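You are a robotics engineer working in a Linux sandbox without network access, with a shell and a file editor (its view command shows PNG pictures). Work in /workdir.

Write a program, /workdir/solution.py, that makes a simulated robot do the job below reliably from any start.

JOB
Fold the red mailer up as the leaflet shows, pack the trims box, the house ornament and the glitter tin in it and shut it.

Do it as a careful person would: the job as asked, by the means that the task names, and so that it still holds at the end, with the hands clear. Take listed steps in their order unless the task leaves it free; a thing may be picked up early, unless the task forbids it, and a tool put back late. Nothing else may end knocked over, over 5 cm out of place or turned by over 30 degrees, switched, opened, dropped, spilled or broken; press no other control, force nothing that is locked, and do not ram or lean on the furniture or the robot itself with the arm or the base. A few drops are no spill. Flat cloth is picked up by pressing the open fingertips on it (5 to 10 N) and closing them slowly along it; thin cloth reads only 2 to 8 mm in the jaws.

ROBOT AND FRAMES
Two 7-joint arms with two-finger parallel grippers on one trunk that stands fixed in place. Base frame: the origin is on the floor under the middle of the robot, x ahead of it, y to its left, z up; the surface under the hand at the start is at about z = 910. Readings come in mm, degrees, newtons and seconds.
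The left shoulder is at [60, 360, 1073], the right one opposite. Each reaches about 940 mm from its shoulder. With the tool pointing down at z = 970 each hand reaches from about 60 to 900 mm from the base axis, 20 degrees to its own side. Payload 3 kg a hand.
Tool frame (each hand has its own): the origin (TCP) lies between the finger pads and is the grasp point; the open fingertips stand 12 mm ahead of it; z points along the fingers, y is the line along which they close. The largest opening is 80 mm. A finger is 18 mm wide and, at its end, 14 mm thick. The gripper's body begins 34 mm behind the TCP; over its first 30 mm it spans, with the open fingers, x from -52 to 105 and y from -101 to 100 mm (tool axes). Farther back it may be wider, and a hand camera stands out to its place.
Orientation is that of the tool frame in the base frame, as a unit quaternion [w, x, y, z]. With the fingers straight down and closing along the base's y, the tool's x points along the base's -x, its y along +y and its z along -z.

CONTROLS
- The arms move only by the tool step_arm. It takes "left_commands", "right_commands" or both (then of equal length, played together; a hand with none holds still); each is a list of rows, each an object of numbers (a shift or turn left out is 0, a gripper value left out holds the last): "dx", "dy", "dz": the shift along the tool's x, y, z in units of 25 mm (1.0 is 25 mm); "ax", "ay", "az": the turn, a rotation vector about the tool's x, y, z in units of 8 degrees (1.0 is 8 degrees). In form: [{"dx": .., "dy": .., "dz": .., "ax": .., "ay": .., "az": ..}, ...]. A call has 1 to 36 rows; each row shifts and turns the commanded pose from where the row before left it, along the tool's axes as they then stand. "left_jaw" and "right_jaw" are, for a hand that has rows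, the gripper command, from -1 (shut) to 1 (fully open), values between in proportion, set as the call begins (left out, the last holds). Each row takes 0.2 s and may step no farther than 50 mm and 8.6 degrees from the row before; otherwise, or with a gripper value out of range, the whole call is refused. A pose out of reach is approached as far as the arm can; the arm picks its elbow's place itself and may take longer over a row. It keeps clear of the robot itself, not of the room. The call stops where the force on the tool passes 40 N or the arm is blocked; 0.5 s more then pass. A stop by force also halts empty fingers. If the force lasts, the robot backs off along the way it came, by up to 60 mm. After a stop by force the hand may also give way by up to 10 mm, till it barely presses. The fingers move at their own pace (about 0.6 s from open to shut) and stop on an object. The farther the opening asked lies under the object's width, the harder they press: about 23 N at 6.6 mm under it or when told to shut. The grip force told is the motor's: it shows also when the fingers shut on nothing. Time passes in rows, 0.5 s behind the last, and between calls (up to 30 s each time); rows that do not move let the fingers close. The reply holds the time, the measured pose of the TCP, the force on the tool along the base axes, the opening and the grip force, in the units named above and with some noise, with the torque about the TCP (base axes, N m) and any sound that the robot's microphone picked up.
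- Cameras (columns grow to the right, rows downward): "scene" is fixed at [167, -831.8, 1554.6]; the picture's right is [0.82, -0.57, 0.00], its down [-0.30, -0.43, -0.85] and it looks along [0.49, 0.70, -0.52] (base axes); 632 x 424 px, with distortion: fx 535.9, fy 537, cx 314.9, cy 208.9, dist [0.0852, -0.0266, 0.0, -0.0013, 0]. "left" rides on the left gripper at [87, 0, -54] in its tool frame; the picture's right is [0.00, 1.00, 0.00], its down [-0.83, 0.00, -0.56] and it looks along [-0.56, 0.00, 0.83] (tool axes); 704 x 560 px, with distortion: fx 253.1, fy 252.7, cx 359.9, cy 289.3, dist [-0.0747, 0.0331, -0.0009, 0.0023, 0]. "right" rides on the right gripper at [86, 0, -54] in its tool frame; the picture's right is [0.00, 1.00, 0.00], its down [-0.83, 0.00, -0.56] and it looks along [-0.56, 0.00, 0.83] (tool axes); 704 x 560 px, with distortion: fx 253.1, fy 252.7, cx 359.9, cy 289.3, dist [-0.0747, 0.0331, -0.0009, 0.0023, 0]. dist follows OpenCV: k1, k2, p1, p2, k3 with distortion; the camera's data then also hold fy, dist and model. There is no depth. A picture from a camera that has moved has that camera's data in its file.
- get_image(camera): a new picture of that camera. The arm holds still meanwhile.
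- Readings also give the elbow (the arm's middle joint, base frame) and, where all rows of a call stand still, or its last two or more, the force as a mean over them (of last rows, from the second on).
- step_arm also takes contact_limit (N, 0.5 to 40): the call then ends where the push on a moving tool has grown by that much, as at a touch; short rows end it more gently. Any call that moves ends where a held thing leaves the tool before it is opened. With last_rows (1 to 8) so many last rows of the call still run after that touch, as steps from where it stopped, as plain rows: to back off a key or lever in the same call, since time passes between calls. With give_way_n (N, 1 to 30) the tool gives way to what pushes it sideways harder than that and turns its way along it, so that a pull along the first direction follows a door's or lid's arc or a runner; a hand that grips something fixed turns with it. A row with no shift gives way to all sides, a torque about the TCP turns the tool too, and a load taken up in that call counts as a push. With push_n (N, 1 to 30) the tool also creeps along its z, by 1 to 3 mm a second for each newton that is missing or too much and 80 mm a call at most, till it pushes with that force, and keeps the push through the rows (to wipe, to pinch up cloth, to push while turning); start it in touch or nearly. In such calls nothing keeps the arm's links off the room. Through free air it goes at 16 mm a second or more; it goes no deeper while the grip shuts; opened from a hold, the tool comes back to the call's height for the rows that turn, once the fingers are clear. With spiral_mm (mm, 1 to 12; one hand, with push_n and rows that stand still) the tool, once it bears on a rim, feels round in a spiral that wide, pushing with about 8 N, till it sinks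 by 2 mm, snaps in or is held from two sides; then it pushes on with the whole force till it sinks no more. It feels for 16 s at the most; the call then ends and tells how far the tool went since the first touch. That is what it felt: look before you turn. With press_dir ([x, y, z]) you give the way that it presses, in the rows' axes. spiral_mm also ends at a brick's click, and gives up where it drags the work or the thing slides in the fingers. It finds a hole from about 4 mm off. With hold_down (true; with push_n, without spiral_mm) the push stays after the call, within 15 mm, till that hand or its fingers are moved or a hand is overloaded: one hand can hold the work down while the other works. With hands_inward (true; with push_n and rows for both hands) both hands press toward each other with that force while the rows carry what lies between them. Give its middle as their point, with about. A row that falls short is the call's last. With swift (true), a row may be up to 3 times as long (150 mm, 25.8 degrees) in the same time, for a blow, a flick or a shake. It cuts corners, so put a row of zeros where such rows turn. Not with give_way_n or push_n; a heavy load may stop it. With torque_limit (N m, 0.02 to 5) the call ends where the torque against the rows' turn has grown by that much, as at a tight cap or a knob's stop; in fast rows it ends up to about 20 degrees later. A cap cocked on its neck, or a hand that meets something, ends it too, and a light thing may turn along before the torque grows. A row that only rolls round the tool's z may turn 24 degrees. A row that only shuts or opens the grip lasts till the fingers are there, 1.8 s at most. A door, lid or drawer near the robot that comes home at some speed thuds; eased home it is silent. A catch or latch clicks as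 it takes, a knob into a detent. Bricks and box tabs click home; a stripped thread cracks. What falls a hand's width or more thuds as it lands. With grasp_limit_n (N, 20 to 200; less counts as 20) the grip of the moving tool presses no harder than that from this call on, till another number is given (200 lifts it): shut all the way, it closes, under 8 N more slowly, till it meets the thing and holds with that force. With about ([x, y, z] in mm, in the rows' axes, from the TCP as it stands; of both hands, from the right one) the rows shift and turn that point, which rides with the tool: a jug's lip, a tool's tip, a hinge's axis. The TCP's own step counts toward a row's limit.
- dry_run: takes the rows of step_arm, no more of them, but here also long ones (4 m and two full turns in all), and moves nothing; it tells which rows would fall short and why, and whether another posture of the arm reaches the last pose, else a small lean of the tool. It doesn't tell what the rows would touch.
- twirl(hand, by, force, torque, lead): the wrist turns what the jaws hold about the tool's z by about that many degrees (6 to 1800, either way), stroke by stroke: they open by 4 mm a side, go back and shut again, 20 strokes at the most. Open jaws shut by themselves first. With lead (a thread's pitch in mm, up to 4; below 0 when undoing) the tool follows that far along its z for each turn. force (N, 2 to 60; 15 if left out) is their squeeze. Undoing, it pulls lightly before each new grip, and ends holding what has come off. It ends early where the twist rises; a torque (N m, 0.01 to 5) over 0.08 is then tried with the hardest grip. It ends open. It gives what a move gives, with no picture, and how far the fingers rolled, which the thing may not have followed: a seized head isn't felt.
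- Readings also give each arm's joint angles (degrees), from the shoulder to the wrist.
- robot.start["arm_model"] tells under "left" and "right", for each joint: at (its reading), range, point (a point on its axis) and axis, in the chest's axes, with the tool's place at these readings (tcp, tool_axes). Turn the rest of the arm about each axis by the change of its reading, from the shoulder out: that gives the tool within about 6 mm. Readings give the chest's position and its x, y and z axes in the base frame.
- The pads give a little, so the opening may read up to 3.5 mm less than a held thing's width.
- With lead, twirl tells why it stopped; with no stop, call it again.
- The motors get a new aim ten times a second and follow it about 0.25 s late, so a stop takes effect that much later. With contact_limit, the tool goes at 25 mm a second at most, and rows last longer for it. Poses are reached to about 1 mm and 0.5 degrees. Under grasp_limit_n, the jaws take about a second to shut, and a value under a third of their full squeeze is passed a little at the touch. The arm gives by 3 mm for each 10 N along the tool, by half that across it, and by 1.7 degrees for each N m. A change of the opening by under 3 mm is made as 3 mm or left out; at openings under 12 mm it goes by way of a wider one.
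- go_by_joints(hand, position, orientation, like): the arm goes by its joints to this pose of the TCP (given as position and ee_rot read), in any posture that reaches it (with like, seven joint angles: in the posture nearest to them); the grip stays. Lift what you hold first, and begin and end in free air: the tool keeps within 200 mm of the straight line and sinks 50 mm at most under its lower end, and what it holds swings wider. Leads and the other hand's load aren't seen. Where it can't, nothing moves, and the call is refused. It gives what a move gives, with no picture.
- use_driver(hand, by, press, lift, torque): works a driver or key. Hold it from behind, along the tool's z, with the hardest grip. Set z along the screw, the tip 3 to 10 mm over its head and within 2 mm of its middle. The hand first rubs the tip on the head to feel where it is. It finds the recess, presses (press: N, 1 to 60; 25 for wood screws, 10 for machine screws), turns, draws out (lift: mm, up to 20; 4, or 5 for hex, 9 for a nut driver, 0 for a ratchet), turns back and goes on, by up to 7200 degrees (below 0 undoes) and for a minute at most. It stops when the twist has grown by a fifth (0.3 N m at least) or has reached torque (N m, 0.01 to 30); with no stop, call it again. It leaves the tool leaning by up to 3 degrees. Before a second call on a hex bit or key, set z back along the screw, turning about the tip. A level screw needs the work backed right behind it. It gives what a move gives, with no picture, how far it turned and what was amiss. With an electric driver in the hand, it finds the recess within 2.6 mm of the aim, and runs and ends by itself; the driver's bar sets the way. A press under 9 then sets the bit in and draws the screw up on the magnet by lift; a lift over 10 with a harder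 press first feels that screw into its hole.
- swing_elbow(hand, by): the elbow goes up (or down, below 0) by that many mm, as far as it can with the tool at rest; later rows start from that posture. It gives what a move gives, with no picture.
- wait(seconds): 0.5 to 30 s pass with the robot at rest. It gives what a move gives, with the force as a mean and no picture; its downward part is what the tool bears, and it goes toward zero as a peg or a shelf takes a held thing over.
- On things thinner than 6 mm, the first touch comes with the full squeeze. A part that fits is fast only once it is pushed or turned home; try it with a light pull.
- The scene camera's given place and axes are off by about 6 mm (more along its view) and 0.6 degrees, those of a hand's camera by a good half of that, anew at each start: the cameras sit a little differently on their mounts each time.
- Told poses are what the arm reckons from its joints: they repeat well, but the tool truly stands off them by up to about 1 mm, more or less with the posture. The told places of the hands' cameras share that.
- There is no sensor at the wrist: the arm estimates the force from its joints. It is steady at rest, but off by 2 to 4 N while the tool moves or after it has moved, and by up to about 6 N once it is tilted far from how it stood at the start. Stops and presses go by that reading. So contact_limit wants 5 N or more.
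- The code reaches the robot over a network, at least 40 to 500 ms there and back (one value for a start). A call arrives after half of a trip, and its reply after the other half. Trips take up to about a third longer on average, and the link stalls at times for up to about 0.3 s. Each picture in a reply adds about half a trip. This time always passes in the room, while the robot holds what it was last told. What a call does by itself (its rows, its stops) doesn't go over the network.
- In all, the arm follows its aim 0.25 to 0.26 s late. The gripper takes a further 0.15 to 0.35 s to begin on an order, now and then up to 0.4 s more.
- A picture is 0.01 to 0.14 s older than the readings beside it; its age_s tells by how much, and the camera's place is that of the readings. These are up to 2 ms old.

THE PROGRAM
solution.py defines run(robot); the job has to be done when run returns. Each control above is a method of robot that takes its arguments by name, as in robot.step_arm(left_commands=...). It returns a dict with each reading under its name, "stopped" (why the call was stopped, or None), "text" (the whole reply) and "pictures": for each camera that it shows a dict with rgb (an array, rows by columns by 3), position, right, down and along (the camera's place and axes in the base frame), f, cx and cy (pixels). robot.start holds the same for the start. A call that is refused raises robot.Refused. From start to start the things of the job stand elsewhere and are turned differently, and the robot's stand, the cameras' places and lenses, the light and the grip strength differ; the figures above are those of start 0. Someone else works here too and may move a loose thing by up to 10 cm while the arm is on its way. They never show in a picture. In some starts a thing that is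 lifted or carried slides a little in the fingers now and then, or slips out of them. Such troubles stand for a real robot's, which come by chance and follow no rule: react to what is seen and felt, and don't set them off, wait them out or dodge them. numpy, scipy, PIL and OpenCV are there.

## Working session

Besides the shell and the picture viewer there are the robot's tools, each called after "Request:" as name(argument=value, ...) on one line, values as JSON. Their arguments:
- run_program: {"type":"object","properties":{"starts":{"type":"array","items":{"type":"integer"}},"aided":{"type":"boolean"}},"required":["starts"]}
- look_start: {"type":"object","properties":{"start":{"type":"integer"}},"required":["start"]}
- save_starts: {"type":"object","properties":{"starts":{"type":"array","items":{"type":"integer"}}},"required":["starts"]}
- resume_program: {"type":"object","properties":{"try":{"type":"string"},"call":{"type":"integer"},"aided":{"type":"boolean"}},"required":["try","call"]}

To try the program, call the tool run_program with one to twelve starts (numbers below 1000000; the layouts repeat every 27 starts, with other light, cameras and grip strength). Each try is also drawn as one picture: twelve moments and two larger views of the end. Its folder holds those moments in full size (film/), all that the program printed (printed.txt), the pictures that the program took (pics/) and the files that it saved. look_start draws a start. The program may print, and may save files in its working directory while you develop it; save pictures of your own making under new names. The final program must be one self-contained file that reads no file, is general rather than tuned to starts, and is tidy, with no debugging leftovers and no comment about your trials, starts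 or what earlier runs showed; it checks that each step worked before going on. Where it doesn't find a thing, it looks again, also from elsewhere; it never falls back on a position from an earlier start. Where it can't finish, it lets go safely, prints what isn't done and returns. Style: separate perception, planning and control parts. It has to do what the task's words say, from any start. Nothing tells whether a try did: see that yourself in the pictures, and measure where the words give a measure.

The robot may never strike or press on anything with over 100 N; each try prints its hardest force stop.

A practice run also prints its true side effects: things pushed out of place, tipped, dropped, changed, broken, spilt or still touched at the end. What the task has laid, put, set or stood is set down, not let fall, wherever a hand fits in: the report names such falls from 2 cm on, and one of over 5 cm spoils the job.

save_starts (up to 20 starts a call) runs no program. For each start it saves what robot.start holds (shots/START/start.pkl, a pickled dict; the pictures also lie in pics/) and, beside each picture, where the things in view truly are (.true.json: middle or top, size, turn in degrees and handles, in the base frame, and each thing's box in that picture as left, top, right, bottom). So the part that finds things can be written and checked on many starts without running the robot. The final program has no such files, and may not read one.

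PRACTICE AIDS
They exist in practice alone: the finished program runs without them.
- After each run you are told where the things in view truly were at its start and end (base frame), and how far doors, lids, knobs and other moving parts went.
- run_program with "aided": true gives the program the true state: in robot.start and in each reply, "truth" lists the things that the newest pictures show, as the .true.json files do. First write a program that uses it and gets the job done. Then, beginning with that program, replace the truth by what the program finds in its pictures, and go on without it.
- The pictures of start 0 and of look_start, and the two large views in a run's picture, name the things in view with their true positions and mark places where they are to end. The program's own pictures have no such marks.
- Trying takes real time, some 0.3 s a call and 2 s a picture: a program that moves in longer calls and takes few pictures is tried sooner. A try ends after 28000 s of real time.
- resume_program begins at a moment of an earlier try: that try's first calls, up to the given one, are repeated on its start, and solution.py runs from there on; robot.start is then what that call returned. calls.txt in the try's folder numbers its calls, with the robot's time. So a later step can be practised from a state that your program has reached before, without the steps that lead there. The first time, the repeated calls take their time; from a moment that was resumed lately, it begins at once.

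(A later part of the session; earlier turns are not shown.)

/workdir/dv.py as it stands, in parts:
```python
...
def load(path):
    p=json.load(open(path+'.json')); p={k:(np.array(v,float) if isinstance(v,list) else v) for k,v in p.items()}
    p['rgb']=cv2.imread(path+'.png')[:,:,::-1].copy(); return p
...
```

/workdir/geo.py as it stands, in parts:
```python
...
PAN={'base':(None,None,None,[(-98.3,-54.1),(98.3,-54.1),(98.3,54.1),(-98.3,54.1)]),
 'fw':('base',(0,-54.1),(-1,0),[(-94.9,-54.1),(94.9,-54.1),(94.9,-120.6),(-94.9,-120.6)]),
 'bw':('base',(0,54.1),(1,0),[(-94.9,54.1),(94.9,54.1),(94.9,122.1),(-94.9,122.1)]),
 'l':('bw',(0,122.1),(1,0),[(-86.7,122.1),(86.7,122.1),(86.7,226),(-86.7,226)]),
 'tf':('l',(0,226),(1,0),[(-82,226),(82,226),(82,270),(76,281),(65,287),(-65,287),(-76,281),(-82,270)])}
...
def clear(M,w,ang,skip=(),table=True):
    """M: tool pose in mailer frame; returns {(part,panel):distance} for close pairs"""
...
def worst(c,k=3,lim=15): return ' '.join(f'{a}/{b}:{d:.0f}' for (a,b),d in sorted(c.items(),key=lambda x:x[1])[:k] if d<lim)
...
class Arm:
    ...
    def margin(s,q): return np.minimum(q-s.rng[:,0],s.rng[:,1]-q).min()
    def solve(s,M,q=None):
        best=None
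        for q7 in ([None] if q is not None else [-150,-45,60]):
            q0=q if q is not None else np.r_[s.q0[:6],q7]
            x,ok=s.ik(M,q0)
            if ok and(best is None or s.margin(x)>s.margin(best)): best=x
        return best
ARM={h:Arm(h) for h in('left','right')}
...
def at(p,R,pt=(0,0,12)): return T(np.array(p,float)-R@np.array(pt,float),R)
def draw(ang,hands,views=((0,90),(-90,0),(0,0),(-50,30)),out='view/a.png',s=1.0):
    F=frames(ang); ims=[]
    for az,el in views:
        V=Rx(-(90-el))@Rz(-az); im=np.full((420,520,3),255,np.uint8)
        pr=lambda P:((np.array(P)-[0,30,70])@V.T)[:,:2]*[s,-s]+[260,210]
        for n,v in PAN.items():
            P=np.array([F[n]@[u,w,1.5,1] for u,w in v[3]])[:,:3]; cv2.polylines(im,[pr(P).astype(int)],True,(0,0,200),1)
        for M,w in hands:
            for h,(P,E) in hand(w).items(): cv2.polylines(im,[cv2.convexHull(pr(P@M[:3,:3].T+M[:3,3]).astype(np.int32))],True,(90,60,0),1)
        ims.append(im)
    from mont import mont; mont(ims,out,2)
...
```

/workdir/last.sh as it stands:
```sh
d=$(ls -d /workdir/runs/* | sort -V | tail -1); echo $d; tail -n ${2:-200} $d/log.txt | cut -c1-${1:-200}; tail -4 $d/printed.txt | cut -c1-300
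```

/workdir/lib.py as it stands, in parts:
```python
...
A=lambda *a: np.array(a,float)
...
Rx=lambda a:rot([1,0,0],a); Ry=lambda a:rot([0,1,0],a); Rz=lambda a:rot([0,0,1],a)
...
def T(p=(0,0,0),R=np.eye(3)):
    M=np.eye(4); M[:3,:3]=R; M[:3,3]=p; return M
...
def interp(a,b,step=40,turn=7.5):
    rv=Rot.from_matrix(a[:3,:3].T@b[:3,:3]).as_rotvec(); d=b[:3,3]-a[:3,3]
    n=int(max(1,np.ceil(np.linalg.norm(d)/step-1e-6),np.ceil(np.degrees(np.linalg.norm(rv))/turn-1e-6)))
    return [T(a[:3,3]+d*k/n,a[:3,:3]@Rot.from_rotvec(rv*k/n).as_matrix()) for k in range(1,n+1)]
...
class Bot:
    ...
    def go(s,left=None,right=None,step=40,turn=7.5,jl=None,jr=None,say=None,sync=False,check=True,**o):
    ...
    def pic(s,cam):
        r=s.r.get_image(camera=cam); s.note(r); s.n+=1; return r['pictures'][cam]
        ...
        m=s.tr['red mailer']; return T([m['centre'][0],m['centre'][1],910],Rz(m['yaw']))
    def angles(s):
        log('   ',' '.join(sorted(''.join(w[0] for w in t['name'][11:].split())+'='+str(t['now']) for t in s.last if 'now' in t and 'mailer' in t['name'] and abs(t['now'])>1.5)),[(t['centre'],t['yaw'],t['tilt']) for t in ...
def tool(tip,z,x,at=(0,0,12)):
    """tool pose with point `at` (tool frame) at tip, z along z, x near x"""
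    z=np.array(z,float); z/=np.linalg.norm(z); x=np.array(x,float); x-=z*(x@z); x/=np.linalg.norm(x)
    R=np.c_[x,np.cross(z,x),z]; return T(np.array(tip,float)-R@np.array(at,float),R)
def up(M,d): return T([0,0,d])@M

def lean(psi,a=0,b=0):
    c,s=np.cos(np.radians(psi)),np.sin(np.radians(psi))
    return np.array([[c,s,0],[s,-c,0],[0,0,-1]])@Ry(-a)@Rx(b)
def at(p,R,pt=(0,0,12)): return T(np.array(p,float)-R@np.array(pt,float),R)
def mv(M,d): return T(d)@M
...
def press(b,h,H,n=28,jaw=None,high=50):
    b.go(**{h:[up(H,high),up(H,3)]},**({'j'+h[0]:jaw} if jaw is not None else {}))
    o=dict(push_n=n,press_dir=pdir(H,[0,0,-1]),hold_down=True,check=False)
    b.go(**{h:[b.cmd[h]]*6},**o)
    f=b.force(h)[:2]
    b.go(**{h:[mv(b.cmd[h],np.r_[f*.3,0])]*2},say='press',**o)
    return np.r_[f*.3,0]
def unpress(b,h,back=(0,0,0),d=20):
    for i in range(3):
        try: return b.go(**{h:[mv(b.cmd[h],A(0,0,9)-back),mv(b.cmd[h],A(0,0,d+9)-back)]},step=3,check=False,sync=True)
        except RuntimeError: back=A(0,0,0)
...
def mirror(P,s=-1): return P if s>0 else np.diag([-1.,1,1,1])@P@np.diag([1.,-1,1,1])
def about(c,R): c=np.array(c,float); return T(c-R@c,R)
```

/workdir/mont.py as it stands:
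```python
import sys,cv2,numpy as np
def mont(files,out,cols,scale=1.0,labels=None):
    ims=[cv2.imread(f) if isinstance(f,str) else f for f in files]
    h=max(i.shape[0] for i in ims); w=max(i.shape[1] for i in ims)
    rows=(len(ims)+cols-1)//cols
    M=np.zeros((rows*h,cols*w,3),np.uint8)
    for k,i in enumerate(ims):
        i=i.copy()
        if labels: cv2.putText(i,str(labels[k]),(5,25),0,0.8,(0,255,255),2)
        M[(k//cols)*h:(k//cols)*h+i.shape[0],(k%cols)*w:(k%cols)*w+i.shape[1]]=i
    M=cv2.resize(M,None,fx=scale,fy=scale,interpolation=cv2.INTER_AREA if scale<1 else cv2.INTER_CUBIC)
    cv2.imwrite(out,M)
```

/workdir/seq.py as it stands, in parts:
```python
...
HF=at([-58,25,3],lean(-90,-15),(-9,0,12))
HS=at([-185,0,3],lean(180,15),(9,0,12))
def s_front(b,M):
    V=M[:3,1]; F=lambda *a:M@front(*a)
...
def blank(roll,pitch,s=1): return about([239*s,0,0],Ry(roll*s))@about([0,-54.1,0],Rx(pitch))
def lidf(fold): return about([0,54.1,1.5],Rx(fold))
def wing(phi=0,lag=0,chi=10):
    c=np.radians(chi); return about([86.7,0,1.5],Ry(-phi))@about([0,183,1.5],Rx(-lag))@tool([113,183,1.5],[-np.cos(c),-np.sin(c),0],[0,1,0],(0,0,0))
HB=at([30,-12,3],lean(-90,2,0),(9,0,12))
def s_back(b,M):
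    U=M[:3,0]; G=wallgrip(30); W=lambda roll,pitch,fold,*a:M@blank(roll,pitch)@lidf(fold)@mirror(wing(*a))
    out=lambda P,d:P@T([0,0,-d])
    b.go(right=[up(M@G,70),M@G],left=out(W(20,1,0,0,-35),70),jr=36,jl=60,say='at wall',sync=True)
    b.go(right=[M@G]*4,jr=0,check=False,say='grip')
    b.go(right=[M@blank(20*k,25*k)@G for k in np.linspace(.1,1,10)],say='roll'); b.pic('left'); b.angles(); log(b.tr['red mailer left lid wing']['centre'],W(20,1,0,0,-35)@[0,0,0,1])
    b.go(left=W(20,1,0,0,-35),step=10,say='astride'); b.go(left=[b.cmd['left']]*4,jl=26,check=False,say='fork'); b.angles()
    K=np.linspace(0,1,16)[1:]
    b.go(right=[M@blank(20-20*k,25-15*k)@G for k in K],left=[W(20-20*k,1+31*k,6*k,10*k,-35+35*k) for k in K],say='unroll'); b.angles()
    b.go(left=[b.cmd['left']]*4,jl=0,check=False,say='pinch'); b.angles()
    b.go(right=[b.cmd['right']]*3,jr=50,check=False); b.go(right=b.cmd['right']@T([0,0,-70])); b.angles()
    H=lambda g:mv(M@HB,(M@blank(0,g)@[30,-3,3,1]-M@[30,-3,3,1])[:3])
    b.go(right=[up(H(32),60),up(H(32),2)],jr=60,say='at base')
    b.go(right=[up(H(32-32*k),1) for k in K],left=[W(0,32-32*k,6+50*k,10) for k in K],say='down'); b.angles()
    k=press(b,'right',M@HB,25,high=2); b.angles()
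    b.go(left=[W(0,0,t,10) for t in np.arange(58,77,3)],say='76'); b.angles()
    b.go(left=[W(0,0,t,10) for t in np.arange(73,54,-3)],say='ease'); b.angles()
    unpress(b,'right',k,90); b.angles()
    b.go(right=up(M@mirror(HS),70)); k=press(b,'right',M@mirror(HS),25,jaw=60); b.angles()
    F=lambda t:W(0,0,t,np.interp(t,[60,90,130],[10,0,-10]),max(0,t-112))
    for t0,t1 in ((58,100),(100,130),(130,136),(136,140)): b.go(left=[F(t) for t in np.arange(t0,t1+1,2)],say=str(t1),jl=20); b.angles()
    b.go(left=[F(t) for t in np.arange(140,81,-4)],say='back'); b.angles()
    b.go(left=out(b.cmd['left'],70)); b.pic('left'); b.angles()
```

```bash
cd /workdir; cat > t2.py <<'E'
from geo import *
from seq import *
M=T([595,125,910],Rz(-90))
W=lambda roll,pitch,fold,*a:blank(roll,pitch)@lidf(fold)@mirror(wing(*a))
q0=np.array([-6, 31, -1, 98, 77, 84, 86.])
def show(n,P,w):
    q=ARM['left'].solve(M@P,q0); c=clear(P,w,dict(fw=80,bw=90))
    print(n,worst({k:v for k,v in c.items() if k[1] in('table',)},3,90),None if q is None else (round(ARM['left'].margin(q)),q.round().astype(int).tolist()))
for chi in (10,0):
  for lag in(-35,-45,-55): show((chi,lag),W(20,1,0,0,lag,chi)@T([0,0,-70]),3)
  for p in (32,38,44): show((chi,p),W(0,p,6,10,0,chi),3)
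E
python3 t2.py
```

```text
(10, -35) body/table:83 None
(10, -45)  (7, [-2, 47, -11, 61, 67, 99, 112])
(10, -55)  (17, [-4, 44, -7, 65, 63, 95, 102])
(10, 32) body/table:55 (11, [-3, 33, -5, 90, 76, 91, 108])
(10, 38) body/table:79 (16, [-4, 28, -3, 95, 76, 89, 103])
(10, 44)  (22, [-6, 23, -1, 101, 76, 87, 97])
(0, -35) body/table:71 (3, [-2, 40, -10, 76, 74, 93, 116])
(0, -45) body/table:77 (13, [-5, 40, -7, 76, 72, 91, 106])
(0, -55) body/table:87 (23, [-7, 40, -3, 76, 70, 90, 96])
(0, 32) body/table:50 pilot/table:82 (15, [-6, 30, -1, 98, 84, 86, 104])
(0, 38) body/table:72 (21, [-7, 26, 0, 102, 85, 85, 98])
(0, 44)  (27, [-7, 21, 0, 107, 85, 85, 92])
```

```bash
cd /workdir; python3 - <<'E'
s=open('/workdir/seq.py').read()
s=s.replace("W(20,1,0,0,-35)","W(20,1,0,0,-50)").replace("chi=10","chi=5").replace("jl=26","jl=36")
s=s.replace("W(20-20*k,1+31*k,6*k,10*k,-35+35*k)","W(20-20*k,1+31*k,10*k,10*k,-50+50*k)").replace("6+50*k","10+46*k")
open('/workdir/seq.py','w').write(s)
E
```

```text
(no output)
```

Request:
resume_program(try="026_start2", call=43, aided=true)

```text
start 2: the program ran to its end; ended at 165 s after 48 calls; force stops 0; side effects: mailer right inner is still touched; picture: runs/037_start2/film.png
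truly, at the start (base frame, mm): red mailer middle [630.0, 126.0, 911.0], turned -92.0 degrees; trims box middle [798.0, -95.0, 919.0], turned 25.0 degrees; red mailer inside top [634.0, 126.0, 913.0], turned -92.0 degrees; house ornament middle [500.0, -160.0, 919.0], turned -166.0 degrees; glitter tin middle [640.0, -185.0, 919.0], turned -36.0 degrees; red door gable middle [502.0, -350.0, 975.0], turned -135.0 degrees; window wall middle [442.0, -290.0, 949.0], turned -135.0 degrees; window wall middle [472.0, -320.0, 949.0], turned -135.0 degrees; snowy tree middle [565.0, -257.0, 957.0], turned -90.0 degrees; blue window gable middle [531.0, -380.0, 975.0], turned -135.0 degrees; red mailer left front ear middle [546.0, 248.0, 911.0], turned to -0.0 degrees (shut 90.0, open 0.0); red mailer front wall middle [542.0, 129.0, 911.0], turned to 0.0 degrees (shut 90.0, open 0.0); snowy tree middle [618.0, -310.0, 957.0], turned -90.0 degrees; red mailer left outer wall middle [633.0, 259.0, 911.0], turned to -0.0 degrees (shut 90.0, open 0.0); wall holder middle [487.0, -335.0, 919.0], turned -135.0 degrees; red mailer left wall top middle [634.0, 296.0, 911.0], turned to 0.0 degrees (shut 90.0, open 0.0)
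truly, at the end (base frame, mm): red mailer middle [593.0, 125.0, 912.0], turned -90.0 degrees; trims box middle [798.0, -95.0, 919.0], turned 25.0 degrees; red mailer inside top [597.0, 125.0, 913.0], turned -90.0 degrees; house ornament middle [500.0, -160.0, 919.0], turned -166.0 degrees; glitter tin middle [640.0, -185.0, 919.0], turned -36.0 degrees; red mailer right wall top middle [593.0, -45.0, 911.0], turned to -0.8 degrees (shut 90.0, open 0.0); red mailer right inner wall middle [593.0, -81.0, 911.0], turned to 0.9 degrees (shut 90.0, open 0.0); red mailer right outer wall middle [593.0, -7.0, 911.0], turned to -0.0 degrees (shut 90.0, open 0.0); red mailer right front ear middle [528.0, 7.0, 942.0], turned to -1.0 degrees (shut 90.0, open 0.0); red mailer right back ear middle [679.0, 6.0, 912.0], turned to 0.4 degrees (shut 90.0, open 0.0); red mailer left wall top middle [593.0, 295.0, 912.0], turned to -0.0 degrees (shut 90.0, open 0.0); red mailer left back ear middle [680.0, 244.0, 912.0], turned to 0.2 degrees (shut 90.0, open 0.0); red mailer left inner wall middle [593.0, 332.0, 912.0], turned to -0.0 degrees (shut 90.0, open 0.0); red mailer left outer wall middle [593.0, 258.0, 912.0], turned to 0.1 degrees (shut 90.0, open 0.0); red mailer left front ear middle [528.0, 244.0, 942.0], turned to -1.2 degrees (shut 90.0, open 0.0); red mailer right lid wing middle [767.0, 13.0, 912.0], turned to 1.3 degrees (shut 90.0, open 0.0)
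truly, parts that move: red mailer left front ear turns from 90 (shut) to 0 (open) degrees: -0 at the start, -1.2 to -0 on the way, -1.2 at the end; red mailer front wall turns from 90 (shut) to 0 (open) degrees: 0 at the start, 0 to 80.6 on the way, 71 at the end; red mailer left outer wall turns from 90 (shut) to 0 (open) degrees: -0 at the start, -0 to 0.3 on the way, 0.1 at the end; red mailer left wall top turns from 90 (shut) to 0 (open) degrees: 0 at the start, 0 to 0 on the way, -0 at the end; red mailer right front ear turns from 90 (shut) to 0 (open) degrees: -1.2 at the start, -1.2 to -1 on the way, -1 at the end; red mailer right outer wall turns from 90 (shut) to 0 (open) degrees: 0.1 at the start, 0 to 3.3 on the way, -0 at the end; red mailer right wall top turns from 90 (shut) to 0 (open) degrees: -0 at the start, -0.8 to 1.5 on the way, -0.8 at the end; red mailer back wall turns from 90 (shut) to 0 (open) degrees: -0 at the start, -1 to -0 on the way, -0 at the end
```

```bash
cd /workdir; bash last.sh 220
```

```text
/workdir/runs/037_start2
#3 t=83.1 at wall l p[ 780.3  282.4 1064.7] e[-0.5  2.6  0.7] 0.4 F[-0.7  0.6 -0.7] w60.0 r p[534.7  96.4 945.2] e[0.1 0.4 0.1] 0.3 F[-0.1  0.9  0.2] w35.6 
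#4 t=84.9 grip r p[534.6  96.2 945.3] e[0.  0.2 0.2] 0.4 F[0.1 1.  0.5] w2.8 
#6 t=88.4 roll r p[ 519.8   72.5 1008.9] e[-0.5 -0.8 -0.3] 0.0 F[-0.1  3.5  1. ] w2.8 
    fw=51.9 row=2.1 [([593.0, 111.0, 988.0], -90.0, 20)]
[767.0, 221.0, 1013.0] [ 776.9  215.8 1035.7    1. ]
#9 t=92.1 astride l p[ 776.5  215.4 1035.1] e[-0.4 -0.4 -0.6] 0.5 F[-0.5  2.5 -2.1] w60.0 
#10 t=94.2 fork l p[ 776.5  215.4 1034.9] e[-0.4 -0.4 -0.8] 0.3 F[-1.3 -0.5 -1.9] w36.1 
    fw=50.1 row=3.3 [([593.0, 112.0, 986.0], -90.0, 21)]
#12 t=98.8 unroll l p[ 723.1  237.4 1058.2] e[-0.5 -1.2 -0.1] 0.3 F[ 0.5 -1.  -1.5] w36.1 r p[528.4  95.5 944. ] e[-0.2 -0.5  0.4] 0.5 F[-0.8  0.6  1.5] w2.8 
    fw=70.7 [([593.0, 125.0, 912.0], -90.0, 0)]
#13 t=101.1 pinch l p[ 723.2  237.5 1058.1] e[-0.4 -1.1 -0.2] 0.4 F[ 0.3 -0.8 -1.3] w0.0 
    fw=70.7 [([594.0, 125.0, 912.0], -90.0, 0)]
    fw=71.0 [([594.0, 125.0, 912.0], -90.0, 0)]
#18 t=109.6 at base r p[581.1  95.7 953.7] e[-0.1 -0.3 -0.2] 0.3 F[0.3 2.4 1.1] w59.8 
#20 t=114.0 down l p[ 715.4  238.6 1020.5] e[-1.  -0.  -0.4] 0.1 F[-0.7 -1.6 -0.7] w0.0 r p[591.   95.3 926.4] e[ 0.4 -0.7  0.1] 0.3 F[0.8 1.7 0.9] w59.8 
    fw=71.0 [([594.0, 125.0, 912.0], -90.0, 0)]
#24 t=119.3 press r p[591.2  95.8 925.4] e[ 2.3  1.1 -2.9] 0.4 F[-0.4 -0.4 24.7] w60.3 
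    fw=71.0 [([594.0, 126.0, 911.0], -90.0, 0)]
#26 t=122.9 76 l p[ 675.1  238.9 1036.7] e[ 0.2  0.3 -1. ] 0.3 F[ 0.8 -0.5 -0.4] w0.0 
    fw=71.0 [([594.0, 126.0, 911.0], -90.0, 0)]
#28 t=125.9 ease l p[ 717.7  237.7 1018.7] e[-0.6 -0.9 -1. ] 0.4 F[-2.4 -1.  -0.8] w0.0 
    fw=71.0 [([594.0, 126.0, 911.0], -90.0, 0)]
    fw=71.0 [([593.0, 125.0, 911.0], -90.0, 0)]
#35 t=143.3 press r p[594.8 -53.6 926.7] e[ 2.8  0.1 -3.2] 0.4 F[ 0.1  0.3 23.9] w60.0 
     [([593.0, 125.0, 912.0], -90.0, 0)]
#37 t=149.1 100 l p[ 626.7  239.  1037.9] e[-0.1  0.  -0.7] 0.3 F[ 0.  -0.2 -0.4] w20.0 
    fw=71.0 [([593.0, 125.0, 912.0], -90.0, 0)]
#39 t=153.7 130 l p[ 568.5  239.1 1011.9] e[-0.2  0.5 -1.3] 0.1 F[-0.3 -1.  -0.9] w20.0 
    fw=71.0 [([593.0, 125.0, 912.0], -90.0, 0)]
#41 t=156.0 136 l p[ 558.5  238.8 1003.3] e[-0.   0.2 -1. ] 0.5 F[-0.5 -0.6  0. ] w20.0 
    fw=71.0 [([593.0, 125.0, 912.0], -90.0, 0)]
#43 t=158.1 140 l p[552.  238.9 996.8] e[-0.3  0.3 -1.1] 0.5 F[-0.3 -1.  -1.4] w20.0 
    fw=71.0 [([593.0, 125.0, 912.0], -90.0, 0)]
#45 t=162.5 back l p[ 660.   238.3 1039.3] e[-0.7 -0.7 -0.5] 0.5 F[-1.3 -0.1  0. ] w20.0 
     [([593.0, 125.0, 912.0], -90.0, 0)]
     [([593.0, 125.0, 912.0], -90.0, 0)]
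```

```bash
cd /workdir; python3 - <<'E'
s=open('/workdir/seq.py').read()
s=s.replace("def wing(phi=0,lag=0,chi=5):","def wing(phi=0,lag=0,chi=5,v=183):").replace("about([0,183,1.5],Rx(-lag))@tool([113,183,1.5]","about([0,v,1.5],Rx(-lag))@tool([113,v,1.5]")
s=s.replace("W(20,1,0,0,-50)","W(26,-11,0,0,-47,-10,165)").replace("jl=60","jl=80").replace("blank(20*k,25*k)","blank(26*k,5*k)")
s=s.replace("; b.go(left=[b.cmd['left']]*4,jl=36,check=False,say='fork')","")
s=s.replace("blank(20-20*k,25-15*k)","blank(26-26*k,5+5*k)").replace("W(20-20*k,1+31*k,10*k,10*k,-50+50*k)","W(26-26*k,-11+43*k,10*k,10*k,-47+47*k,-10+15*k,165+18*k)")
s=s.replace("say='pinch'); b.angles()","say='pinch'); b.angles()\n    if b.s['left_gripper_width']<1.5: raise RuntimeError('no pinch')")
open('/workdir/seq.py','w').write(s)
E
cat > t2.py <<'E'
from geo import *
from seq import *
M=T([595,125,910],Rz(-90))
W=lambda roll,pitch,fold,*a:blank(roll,pitch)@lidf(fold)@mirror(wing(*a))
q0=np.array([-6, 31, -1, 98, 77, 84, 86.])
def show(n,P,w):
    q=ARM['left'].solve(M@P,q0); c=clear(P,w,dict(fw=80,bw=90))
    print(n,worst({k:v for k,v in c.items() if k[1] in('table',)},3,90),None if q is None else (round(ARM['left'].margin(q)),q.round().astype(int).tolist()))
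show('pre',W(26,-11,0,0,-47,-10,165)@T([0,0,-70]),80)
for k in (0,.3,.6,1): show(k,W(26-26*k,-11+43*k,10*k,10*k,-47+47*k,-10+15*k,165+18*k),80)
print(worst(clear(mirror(wing(0,-47,-10,165)),80,dict(fw=80),table=False),6,30))
E
python3 t2.py
```

```text
pre body/table:65 (11, [-4, 29, -7, 94, 76, 82, 108])
0 body/table:41 f-/table:69 f-b/table:75 (11, [1, 32, -4, 94, 79, 75, 108])
0.3 body/table:46 f-/table:77 f-b/table:81 (10, [1, 35, -5, 88, 78, 81, 109])
0.6 body/table:55 f-/table:89 (12, [-1, 35, -4, 88, 78, 84, 107])
1 body/table:62 (17, [-5, 30, -2, 96, 80, 87, 102])
body/llw:2 body/lbe:7 f-/llw:12 f-b/llw:13 f+/llw:14 f+b/llw:14
```

Request:
resume_program(try="026_start2", call=43, aided=true)

```text
start 2: the program ran to its end; ended at 164 s after 47 calls; force stops 0; side effects: mailer right inner is still touched; picture: runs/038_start2/film.png
truly, at the start (base frame, mm): red mailer middle [630.0, 126.0, 911.0], turned -92.0 degrees; trims box middle [798.0, -95.0, 919.0], turned 25.0 degrees; red mailer inside top [634.0, 126.0, 913.0], turned -92.0 degrees; house ornament middle [500.0, -160.0, 919.0], turned -166.0 degrees; glitter tin middle [640.0, -185.0, 919.0], turned -36.0 degrees; red door gable middle [502.0, -350.0, 975.0], turned -135.0 degrees; window wall middle [442.0, -290.0, 949.0], turned -135.0 degrees; window wall middle [472.0, -320.0, 949.0], turned -135.0 degrees; snowy tree middle [565.0, -257.0, 957.0], turned -90.0 degrees; blue window gable middle [531.0, -380.0, 975.0], turned -135.0 degrees; red mailer left front ear middle [546.0, 248.0, 911.0], turned to -0.0 degrees (shut 90.0, open 0.0); red mailer front wall middle [542.0, 129.0, 911.0], turned to 0.0 degrees (shut 90.0, open 0.0); snowy tree middle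 [618.0, -310.0, 957.0], turned -90.0 degrees; red mailer left outer wall middle [633.0, 259.0, 911.0], turned to -0.0 degrees (shut 90.0, open 0.0); wall holder middle [487.0, -335.0, 919.0], turned -135.0 degrees; red mailer left wall top middle [634.0, 296.0, 911.0], turned to 0.0 degrees (shut 90.0, open 0.0)
truly, at the end (base frame, mm): red mailer middle [590.0, 123.0, 912.0], turned -89.0 degrees; trims box middle [798.0, -95.0, 919.0], turned 25.0 degrees; red mailer inside top [594.0, 123.0, 913.0], turned -89.0 degrees; house ornament middle [500.0, -160.0, 919.0], turned -166.0 degrees; glitter tin middle [640.0, -185.0, 919.0], turned -36.0 degrees; red mailer right wall top middle [594.0, -47.0, 911.0], turned to -0.5 degrees (shut 90.0, open 0.0); red mailer right inner wall middle [594.0, -84.0, 911.0], turned to 1.2 degrees (shut 90.0, open 0.0); red mailer right outer wall middle [593.0, -9.0, 912.0], turned to -0.8 degrees (shut 90.0, open 0.0); red mailer left lid wing middle [681.0, 237.0, 1025.0], turned to 1.3 degrees (shut 90.0, open 0.0); red mailer right front ear middle [532.0, 3.0, 944.0], turned to -0.6 degrees (shut 90.0, open 0.0); red mailer right back ear middle [657.0, 6.0, 943.0], turned to 0.0 degrees (shut 90.0, open 0.0); red mailer left back ear middle [653.0, 243.0, 942.0], turned to -0.5 degrees (shut 90.0, open 0.0); red mailer right lid wing middle [685.0, 13.0, 1026.0], turned to 2.1 degrees (shut 90.0, open 0.0); red mailer left wall top middle [587.0, 293.0, 912.0], turned to 0.1 degrees (shut 90.0, open 0.0); red mailer left inner wall middle [586.0, 330.0, 912.0], turned to -0.1 degrees (shut 90.0, open 0.0); red mailer left outer wall middle [588.0, 255.0, 912.0], turned to 0.3 degrees (shut 90.0, open 0.0)
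truly, parts that move: red mailer left front ear turns from 90 (shut) to 0 (open) degrees: -0 at the start, -1.2 to -0 on the way, -1.2 at the end; red mailer front wall turns from 90 (shut) to 0 (open) degrees: 0 at the start, 0 to 106.3 on the way, 79.4 at the end; red mailer left outer wall turns from 90 (shut) to 0 (open) degrees: -0 at the start, -0 to 0.6 on the way, 0.3 at the end; red mailer left wall top turns from 90 (shut) to 0 (open) degrees: 0 at the start, 0 to 0.1 on the way, 0.1 at the end; red mailer right front ear turns from 90 (shut) to 0 (open) degrees: -1.2 at the start, -1.2 to -0.6 on the way, -0.6 at the end; red mailer right outer wall turns from 90 (shut) to 0 (open) degrees: 0.1 at the start, -2.4 to 2.5 on the way, -0.8 at the end; red mailer right wall top turns from 90 (shut) to 0 (open) degrees: -0 at the start, -1 to 4.3 on the way, -0.5 at the end; red mailer back wall turns from 90 (shut) to 0 (open) degrees: -0 at the start, -0.3 to 73.7 on the way, 50 at the end
```

```bash
cd /workdir; bash last.sh 220
```

```text
/workdir/runs/038_start2
#3 t=83.5 at wall l p[ 745.3  288.  1052.2] e[-0.1  1.9  0.3] 0.5 F[-1.6  0.4 -1.1] w80.0 r p[534.7  96.  945.1] e[0.1 0.  0. ] 0.3 F[-0.5  1.9  0.3] w35.6 
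#4 t=85.3 grip r p[534.7  95.9 945.2] e[ 0.1 -0.1  0.1] 0.3 F[-0.2  1.7  0.3] w2.8 
#6 t=89.0 roll r p[ 531.1   58.9 1032.8] e[-0.4 -0.8  0.2] 0.2 F[-0.5  2.4  0.6] w2.8 
    fw=67.2 row=2.4 rwt=4.0 [([593.0, 104.0, 1009.0], -90.0, 27)]
[765.0, 217.0, 1033.0] [ 755.3  221.1 1028.1    1. ]
#9 t=92.6 astride l p[ 754.1  221.2 1028.4] e[-1.2  0.1  0.3] 0.1 F[-1.3  0.4 -0.7] w80.0 
    fw=66.8 row=2.4 rwt=4.3 [([593.0, 105.0, 1008.0], -90.0, 27)]
#11 t=97.0 unroll l p[ 723.   238.8 1058.6] e[-0.6  0.2  0.3] 0.4 F[-1.   0.1 -1.4] w80.0 r p[528.9  95.2 944.2] e[ 0.3 -0.8  0.6] 0.4 F[-0.3  2.   1.8] w2.8 
    bw=1.7 fw=99.7 llw=2.4 [([587.0, 125.0, 938.0], -90.0, 29)]
#12 t=99.6 pinch l p[ 722.7  238.8 1058.7] e[-0.9  0.2  0.4] 0.4 F[-1.4 -0.8 -1.2] w2.8 
    bw=2.6 fw=106.3 l=3.4 llw=9.9 [([584.0, 125.0, 943.0], -90.0, 35)]
    bw=3.2 fw=79.7 l=3.9 llw=8.5 [([584.0, 124.0, 944.0], -89.0, 34)]
#17 t=108.3 at base r p[581.6  95.2 958. ] e[ 0.4 -0.8  4.1] 0.4 F[-2.4 -0.3  9.6] w60.3 
#19 t=112.8 down l p[ 717.   240.7 1022.3] e[0.6 2.1 1.4] 0.3 F[ 2.8  3.2 -1.3] w2.8 r p[590.6  95.6 928.5] e[ 0.  -0.4  2.2] 0.4 F[-1.1 -0.9  6.4] w60.0 
    bw=48.4 fw=79.5 l=4.6 llw=9.4 [([593.0, 125.0, 915.0], -89.0, 3)]
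#23 t=118.2 press r p[591.9  95.4 925.7] e[ 2.5  0.9 -2.6] 0.8 F[ 0.6  1.3 23.7] w60.0 
    bw=55.4 fw=79.5 llw=9.9 [([594.0, 124.0, 912.0], -90.0, 0)]
#25 t=121.0 76 l p[ 674.9  238.9 1037.4] e[ 0.   0.3 -0.3] 0.3 F[-1.8  0.5 -1.6] w2.8 
    bw=73.7 fw=79.5 l=1.7 llw=9.8 [([593.0, 125.0, 913.0], -90.0, 1)]
#27 t=123.7 ease l p[ 717.   237.7 1019.5] e[-1.3 -0.9 -0.2] 0.4 F[-6.4  0.4 -1.1] w2.8 
    bw=55.9 fw=79.5 llw=9.7 [([595.0, 124.0, 912.0], -90.0, 0)]
    bw=49.5 fw=79.4 l=3.1 llw=8.5 [([592.0, 123.0, 914.0], -89.0, 2)]
#34 t=141.2 press r p[594.5 -53.7 926.7] e[ 2.8  0.3 -3.2] 0.3 F[ 1.1  2.1 23.2] w60.7 
    bw=50.0 l=4.4 llw=7.9 [([591.0, 123.0, 916.0], -89.0, 1)]
#36 t=147.2 100 l p[ 625.3  239.3 1040.3] e[-1.5  0.3  1.7] 0.2 F[ 2.3  0.7 -2. ] w20.0 
    l=5.1 llw=4.6 [([590.0, 123.0, 913.0], -89.0, 1)]
#38 t=151.7 130 l p[ 567.3  239.4 1014.9] e[-1.4  0.8  1.7] 0.1 F[ 2.9 -0.1  0.2] w20.0 
    l=5.1 llw=4.5 rlw=-6.0 [([590.0, 123.0, 912.0], -89.0, 0)]
#40 t=154.0 136 l p[ 557.5  239.3 1006.4] e[-1.   0.7  2.1] 0.5 F[ 1.1 -0.6  1.7] w20.0 
    llw=5.1 rlw=-9.8 row=-2.3 [([590.0, 123.0, 913.0], -89.0, 1)]
#42 t=156.0 140 l p[551.1 239.  999. ] e[-1.2  0.4  1.1] 0.4 F[ 0.8 -1.1 -0.9] w20.0 
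    llw=4.7 [([590.0, 123.0, 912.0], -89.0, 0)]
#44 t=160.6 back l p[ 659.4  239.4 1041.2] e[-1.3  0.4  1.4] 0.1 F[-0.8  0.4 -0.9] w19.8 
    l=1.7 rlw=2.1 [([590.0, 123.0, 912.0], -89.0, 0)]
    rlw=2.1 [([590.0, 123.0, 912.0], -89.0, 0)]
```

```bash
cd /workdir; python3 - <<'E'
import json,glob,numpy as np,cv2
from mont import mont
import geo
from lib import *
ims=[]; names={}
for s in range(27):
    tr={}
    for f in glob.glob(f'shots/{s}/pics/*.true.json'):
        for t in json.load(open(f))['things']:
            c=t.get('centre') or t.get('top')
            if c: tr[(t['name'],round(c[0]/20),round(c[1]/20))]=t
    im=np.full((270,330,3),255,np.uint8); pr=lambda P:np.array([[165-p[1]*.29,270-(p[0]-330)*.29] for p in P]).astype(np.int32)
    for t in tr.values():
        n=t['name']; c=t.get('centre') or t.get('top'); names.setdefault(n,t)
        if n=='red mailer':
            M=T([c[0],c[1],0],Rz(t['yaw']))
            for k,v in geo.PAN.items(): cv2.fillPoly(im,[pr([M@[a,b,0,1] for a,b in v[3]])],(60,60,255) if k!='fw' else (0,0,120))
    for t in tr.values():
        n=t['name']; c=t.get('centre') or t.get('top')
        if 'mailer' in n and 'leaflet' not in n or 'size' not in t or 'goal' in n: continue
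        z=t['size']; M=T([c[0],c[1],0],Rz(t.get('yaw',0)))
        col=(0,160,0) if n in('trims box','house ornament','glitter tin') else (0,0,0) if z[2]>40 else (255,100,0)
        cv2.polylines(im,[pr([M@[a*z[0]/2,b*z[1]/2,0,1] for a,b in((1,1),(1,-1),(-1,-1),(-1,1))])],True,col,1)
        if n=='blue window gable': cv2.line(im,*map(tuple,pr([(c[0]-79,550),(c[0]-79,-550)]).tolist()),(150,150,150))
    M=T([595,125,0],Rz(-90))
    for k,v in geo.PAN.items(): cv2.polylines(im,[pr([M@[a,b,0,1] for a,b in v[3]])],True,(200,0,200),1)
    cv2.putText(im,str(s),(3,18),0,.6,(0,0,0)); ims.append(im)
mont(ims,'view/a.png',5)
for n,t in names.items():
    if 'red mailer ' not in n: print(n,t.get('size'))
E
```

```text
red mailer [196.0, 108.0, 3.0]
trims box [50.0, 80.0, 18.0]
house ornament [50.0, 75.0, 18.0]
glitter tin [52.0, 52.0, 18.0]
snowy tree [36.0, 36.0, 95.0]
blue window gable [88.0, 6.0, 118.0]
red door gable [88.0, 6.0, 118.0]
window wall [96.0, 6.0, 66.0]
dishwasher tablet [36.0, 26.0, 14.0]
wall holder [116.0, 165.0, 18.0]
church base [240.0, 150.0, 82.0]
```

View /workdir/view/a.png

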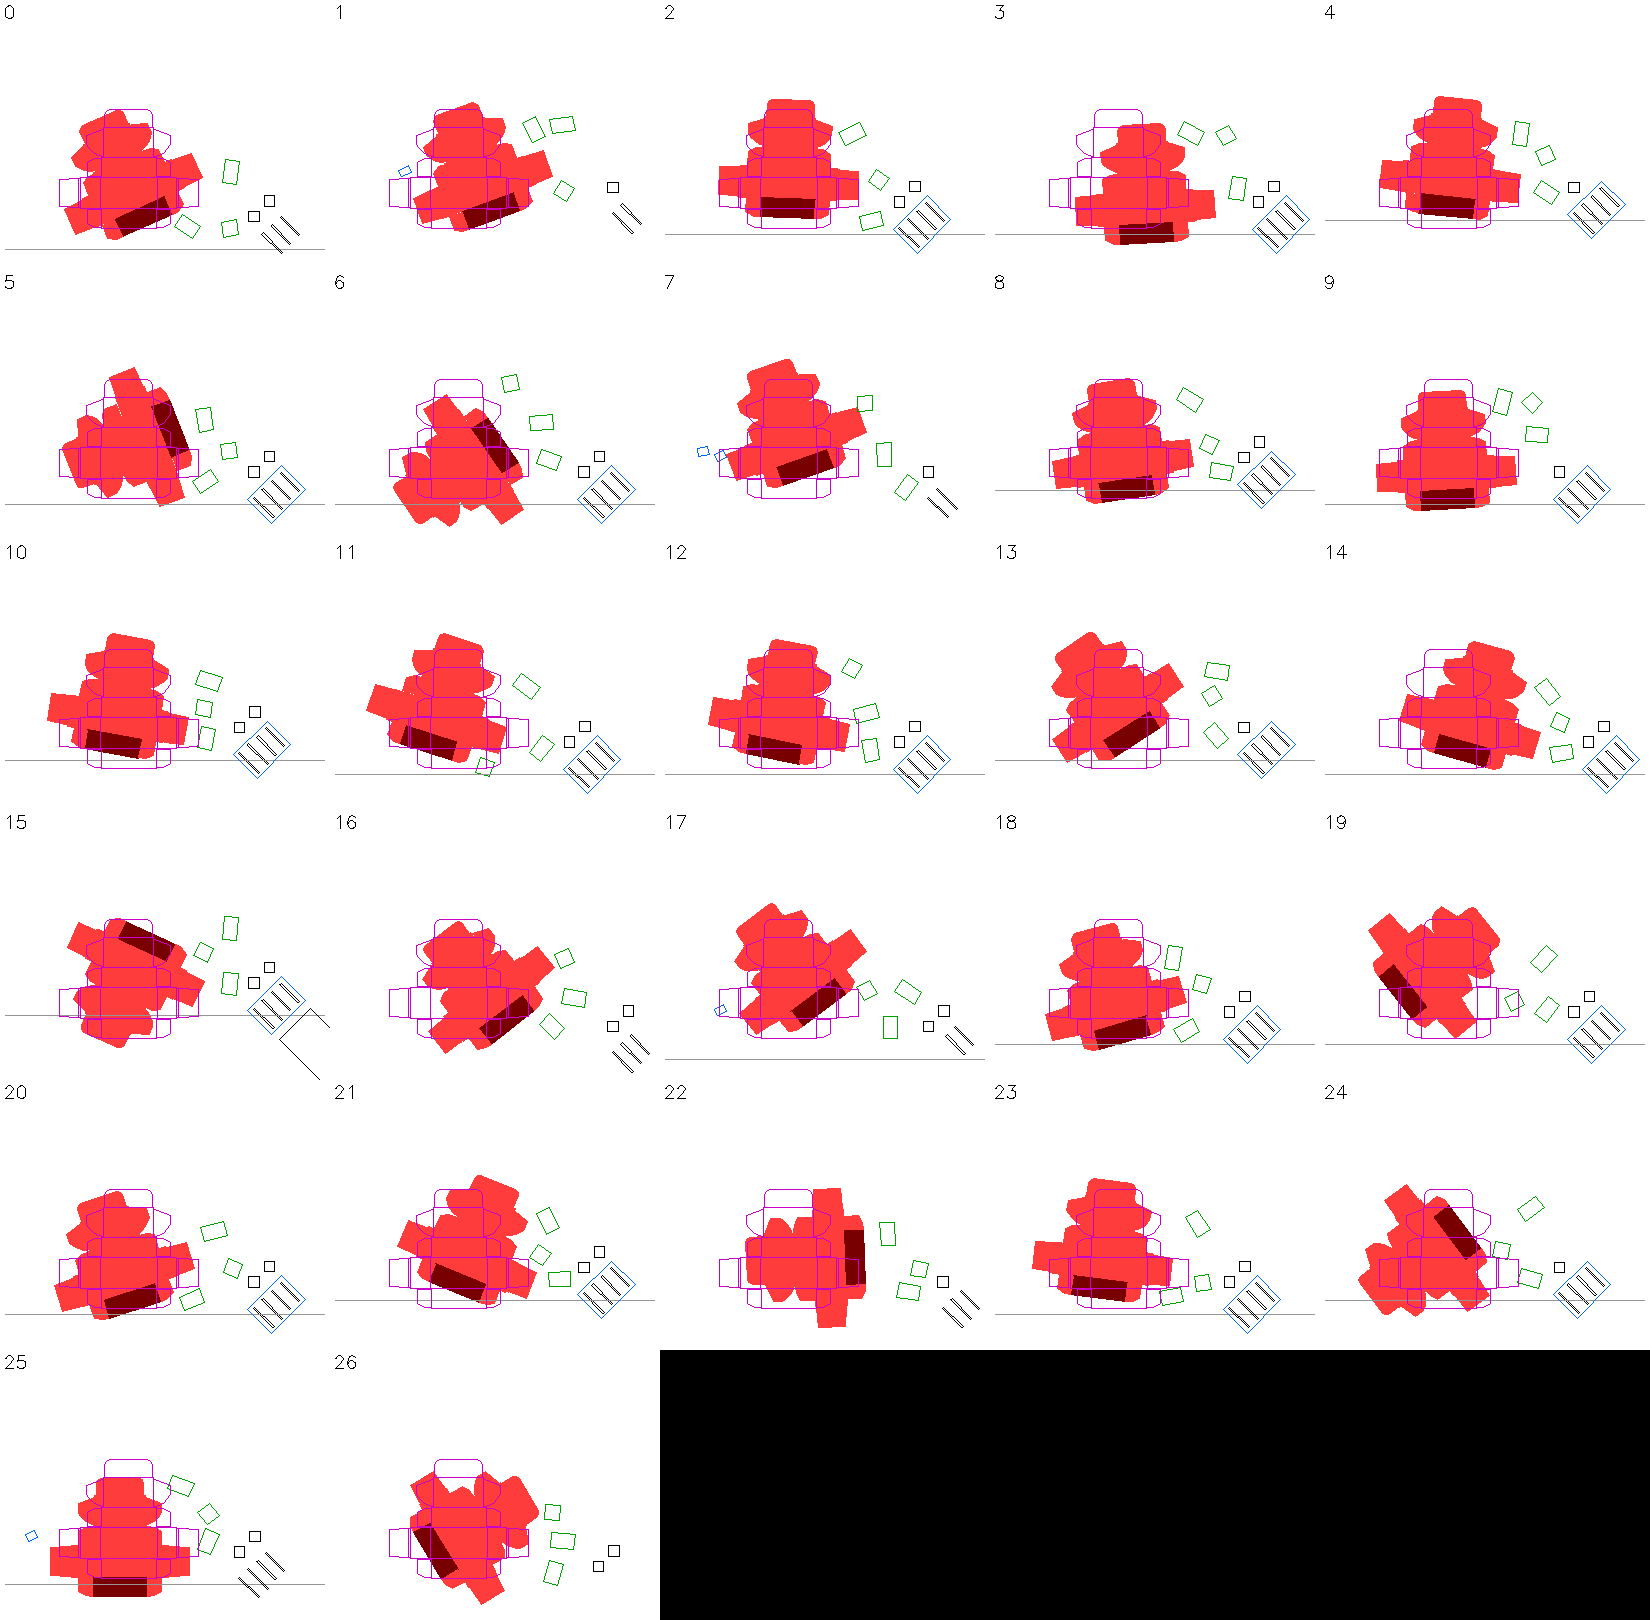

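```bash
cd /workdir; python3 - <<'E'
s=open('/workdir/seq.py').read()
i=s.index("    b.go(left=[W(0,0,t,10) for t in np.arange(73")
s=s[:i]+'''    b.go(left=[W(0,0,t,10) for t in np.arange(73,54,-3)],say='ease')
    b.go(left=[b.cmd['left']]*3,jl=60,check=False); b.go(left=out(b.cmd['left'],60)); b.angles('scene')
    unpress(b,'right',k,90)
    R=lambda t:M@mirror(rod(t))
    b.go(right=up(M@HS,70),left=mv(R(26),-U*60),jl=0); k=press(b,'right',M@HS,25,jaw=60)
    b.go(left=R(26),step=15,say='behind'); b.angles()
    for t0,t1 in ((28,100),(100,130),(130,134),(134,138)): b.go(left=[R(t) for t in np.arange(t0,t1+1,3 if t1<131 else 2)],say=str(t1)); b.angles('scene')
    b.go(left=[R(t) for t in np.arange(134,61,-6)],say='back')
    b.go(left=mv(b.cmd['left'],-U*70)); b.angles('scene')
    return k
def rod(th,r=128):
    t=np.radians(th); return at([104,54.1+r*np.cos(t),1.5+r*np.sin(t)],lean(180,-np.interp(th,[26,50,110,135],[72,80,80,72])),(0,0,12))
HS=at([205,0,3],lean(0,15),(9,0,12))
def fear(e,z=24,rho=35,gap=0):
    t=np.radians(e); c,s=np.cos(t),np.sin(t); h=9*abs(c)+15*abs(s)+1.5+gap
    return at([94.9+rho*c+h*s,-54.1-np.interp(e,[0,30,90,130],[8,0,3,10])+rho*s-h*c,z],lean(-90,12))
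def bear(e,gap=0):
    t=np.radians(e); c,s=np.cos(t),np.sin(t); rho=36; h=(15.5 if e<90 else 9*abs(c)+15*abs(s)+1.5)+gap
    return at([94.9+rho*c+h*s,54.1+np.interp(e,[0,30,90,130],[8,2,5,10])-rho*s+h*c,34],lean(-min(e,90),np.interp(e,[30,75],[35,17])))
def s_ears(b,M,h):
    s=1 if h=='right' else -1; P=lambda X:M@mirror(X,s); go=lambda X,**o:b.go(**{h:X},**o)
    go([up(P(fear(0,gap=9)),90),P(fear(0,gap=9))],**{'j'+h[0]:0},say='fear')
    for e0,e1 in((0,45),(45,90),(90,125),(125,135),(135,145)): go([P(fear(e)) for e in np.arange(e0,e1+1,5)],say=str(e1)); b.angles()
    go([P(fear(e,gap=2)) for e in np.arange(140,54,-10)]+[up(P(fear(55,gap=2)),80)]); b.angles('scene')
    S=bear(0,9); O=mv(S,A(45,0,25))
    go([P(mv(O,A(0,-60,50))),P(O),P(S)],say='bear')
    for e0,e1 in((0,45),(45,90),(90,125),(125,135),(135,145)): go([P(bear(e)) for e in np.arange(e0,e1+1,5)],say=str(e1)); b.angles()
    go([P(bear(e,2)) for e in np.arange(140,54,-10)]+[P(mv(bear(55,2),A(50,-10,70)))]); b.angles('scene')
'''
s=s.replace("HS=at([-185,0,3],lean(180,15),(9,0,12))\n","")
open('/workdir/seq.py','w').write(s)
s=open('/workdir/lib.py').read()
s=s.replace("    def angles(s):\n","    def angles(s,cam=None):\n        if cam: s.pic(cam)\n")
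open('/workdir/lib.py','w').write(s)
E
cat > t2.py <<'E'
from geo import *
from seq import *
M=T([595,125,910],Rz(-90))
def show(n,P,w,ang,skip):
    o=''
    for h,s in(('right',1),('left',-1)):
        q=ARM[h].solve(M@mirror(P,s)); o+=' '+str(None if q is None else round(ARM[h].margin(q)))
    c=clear(P,w,ang); print(n,'F:%.0f'%min(v for k,v in c.items() if k[0][0]=='f' and k[1]==skip),worst({k:v for k,v in c.items() if not(k[0][0]=='f' and k[1]==skip)},4,22),o)
for t in (26,60,120,135): show(t,rod(t),0,dict(fw=80,bw=t+6 if t>30 else 42,l=5),'rlw')
for e in (0,30,60,90,120,145): show(('f',e),fear(e),0,dict(fw=82,bw=80,rfe=e),'rfe')
for e in (0,15,30,45,60,75,90,120,145): show(('b',e),bear(e),0,dict(fw=80,bw=82,rfe=75,rbe=e),'rbe')
for t in(80,120,142): print(worst(clear(HS,60,dict(fw=80,bw=t,l=5),skip=[('f','riw'),('f','table')]),3,30))
E
python3 t2.py
```

```text
26 F:1 body/rlw:-4 pilot/table:10 body/rbe:18 f-/l:18  51 55
60 F:-7 body/rlw:1 f+/l:12 f-/l:12  63 66
120 F:-1 body/rlw:5 f-/l:14 f+/l:17  55 49
135 F:1 body/rlw:8 f-/rfe:14 f-/fw:15 f-/l:16  51 44
('f', 0) F:4 body/fw:4 body/rfe:5 f+b/fw:9 f+/fw:19  48 24
('f', 30) F:-4 body/fw:-0 body/rfe:0 f+b/fw:10 f+/row:20  51 28
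('f', 60) F:-5 body/fw:-4 body/rfe:-3 f+b/fw:7 f+/row:16  54 31
('f', 90) F:-8 body/rfe:-4 body/fw:2 f+/base:16 f-/base:16  59 34
('f', 120) F:-8 body/rfe:-4 body/fw:2 f+/row:16 f-/row:16  61 35
('f', 145) F:-9 body/rfe:-4 body/fw:-2 f+b/fw:12 f-b/fw:12  63 35
('b', 0) F:0 body/rlw:1 l7/rlw:11 f+/row:18 cam/riw:19  70 64
('b', 15) F:-3 body/rlw:4 l7/rlw:14 body/rfe:18 f+/row:18  63 55
('b', 30) F:-4 body/rfe:5 body/rlw:11 body/fw:16 f+/row:18  50 47
('b', 45) F:-5 body/rfe:-6 body/fw:-0 body/rlw:13 f-/row:19  45 42
('b', 60) F:-4 body/rfe:4 body/fw:6 body/rlw:15 pilot/l:16  53 39
('b', 75) F:-4 pilot/tf:5 pilot/l:5 pilot/rlw:11 body/rfe:12  62 40
('b', 90) F:-2 pilot/tf:3 pilot/l:5 cam/fw:6 cam/rfe:7  64 40
('b', 120) F:-1 pilot/tf:3 pilot/l:5 cam/fw:7 cam/rfe:7  66 41
('b', 145) F:-2 pilot/tf:-2 cam/fw:3 pilot/l:3 cam/rfe:3  66 43
f+/rwt:11 f-/rwt:11 f+/row:18
f+/rwt:11 f-/rwt:11 f+/row:18
f+/rwt:11 f-/rwt:11 f+/row:18
```

```bash
cd /workdir; python3 - <<'E'
s=open('/workdir/seq.py').read()
s=s.replace("at([104,54.1","at([np.interp(th,[35,70],[109,105]),54.1")
s=s.replace("def fear(e,z=24","def fear(e,z=32").replace("z],lean(-90,12))","z],lean(-90,10))")
s=s.replace("+h*c,34],lean(-min(e,90),np.interp(e,[30,75],[35,17])))","+h*c,np.interp(e,[15,45],[34,38])],lean(-min(e,90),np.interp(e,[20,45,75],[35,25,19])))")
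s=s.replace("    b.go(left=[b.cmd['left']]*3,jl=60,check=False); b.go(left=out(b.cmd['left'],60)); b.angles('scene')\n    unpress(b,'right',k,90)\n","    s_back2(b,M,k)\nout=lambda P,d:P@T([0,0,-d])\ndef s_back2(b,M,k):\n    U=M[:3,0]\n    b.go(left=[b.cmd['left']]*3,jl=60,check=False); b.go(left=out(b.cmd['left'],60),sync=True); b.angles('scene')\n    unpress(b,'right',k,90)\n")
open('/workdir/seq.py','w').write(s)
E
python3 t2.py | cut -c1-70; sed -n 66,72p runs/038_start2/calls.txt | cut -c1-100
cat > solution.py <<'E'
import sys; sys.path.insert(0,'/workdir')
from seq import *
def run(robot):
    b=Bot(robot); M=T([594,125,910],Rz(-90)); k=s_back2(b,M,A(0,0,0)); s_ears(b,M,'left')
E
```

```text
26 F:3 body/rlw:0 pilot/table:10 f-/l:18 body/rbe:20  51 55
60 F:-8 body/rlw:3 f+/l:14 f-/l:14  63 66
120 F:-0 body/rlw:6 f-/l:15 f+/l:18  55 49
135 F:1 body/rlw:9 f-/rfe:14 f-/fw:16 f-/l:16  50 44
('f', 0) F:3 body/fw:11 body/rfe:12 f+b/fw:12 f+/fw:20  49 26
('f', 30) F:-4 body/fw:8 body/rfe:8 f+b/fw:14  52 30
('f', 60) F:-3 body/fw:5 body/rfe:5 f+b/fw:10 f+/fw:18  56 33
('f', 90) F:-6 body/rfe:4 body/fw:10  60 36
('f', 120) F:-6 body/rfe:4 body/fw:10  63 37
('f', 145) F:-6 body/rfe:5 body/fw:6 f+b/fw:15 f-b/fw:15  64 37
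('b', 0) F:0 body/rlw:1 l7/rlw:11 f+/row:18 cam/riw:19  70 64
('b', 15) F:-3 body/rlw:4 l7/rlw:14 body/rfe:18 f+/row:18  63 55
('b', 30) F:-4 body/rlw:6 body/rfe:6 body/fw:17 l7/rlw:18  52 47
('b', 45) F:-3 body/rfe:0 body/fw:4 body/rlw:7 l7/rlw:18  52 43
('b', 60) F:-3 body/rfe:9 body/fw:9 body/rlw:14 pilot/tf:16  55 39
('b', 75) F:-2 pilot/tf:10 pilot/l:13 body/rfe:14 cam/rfe:18  61 39
('b', 90) F:-0 pilot/tf:7 cam/fw:8 cam/rfe:8 pilot/l:12  63 39
('b', 120) F:-1 pilot/tf:7 cam/fw:8 cam/rfe:9 pilot/l:12  64 40
('b', 145) F:-2 pilot/tf:2 cam/fw:4 cam/rfe:4 pilot/l:10  64 42
f+/rwt:11 f-/rwt:11 f+/row:18
f+/rwt:11 f-/rwt:11 f+/row:18
f+/rwt:11 f-/rwt:11 f+/row:18
66 118.2 s step_arm
67 118.6 s dry_run
68 121.0 s step_arm
69 121.4 s dry_run
70 123.7 s step_arm
71 131.5 s step_arm
72 132.0 s dry_run
```

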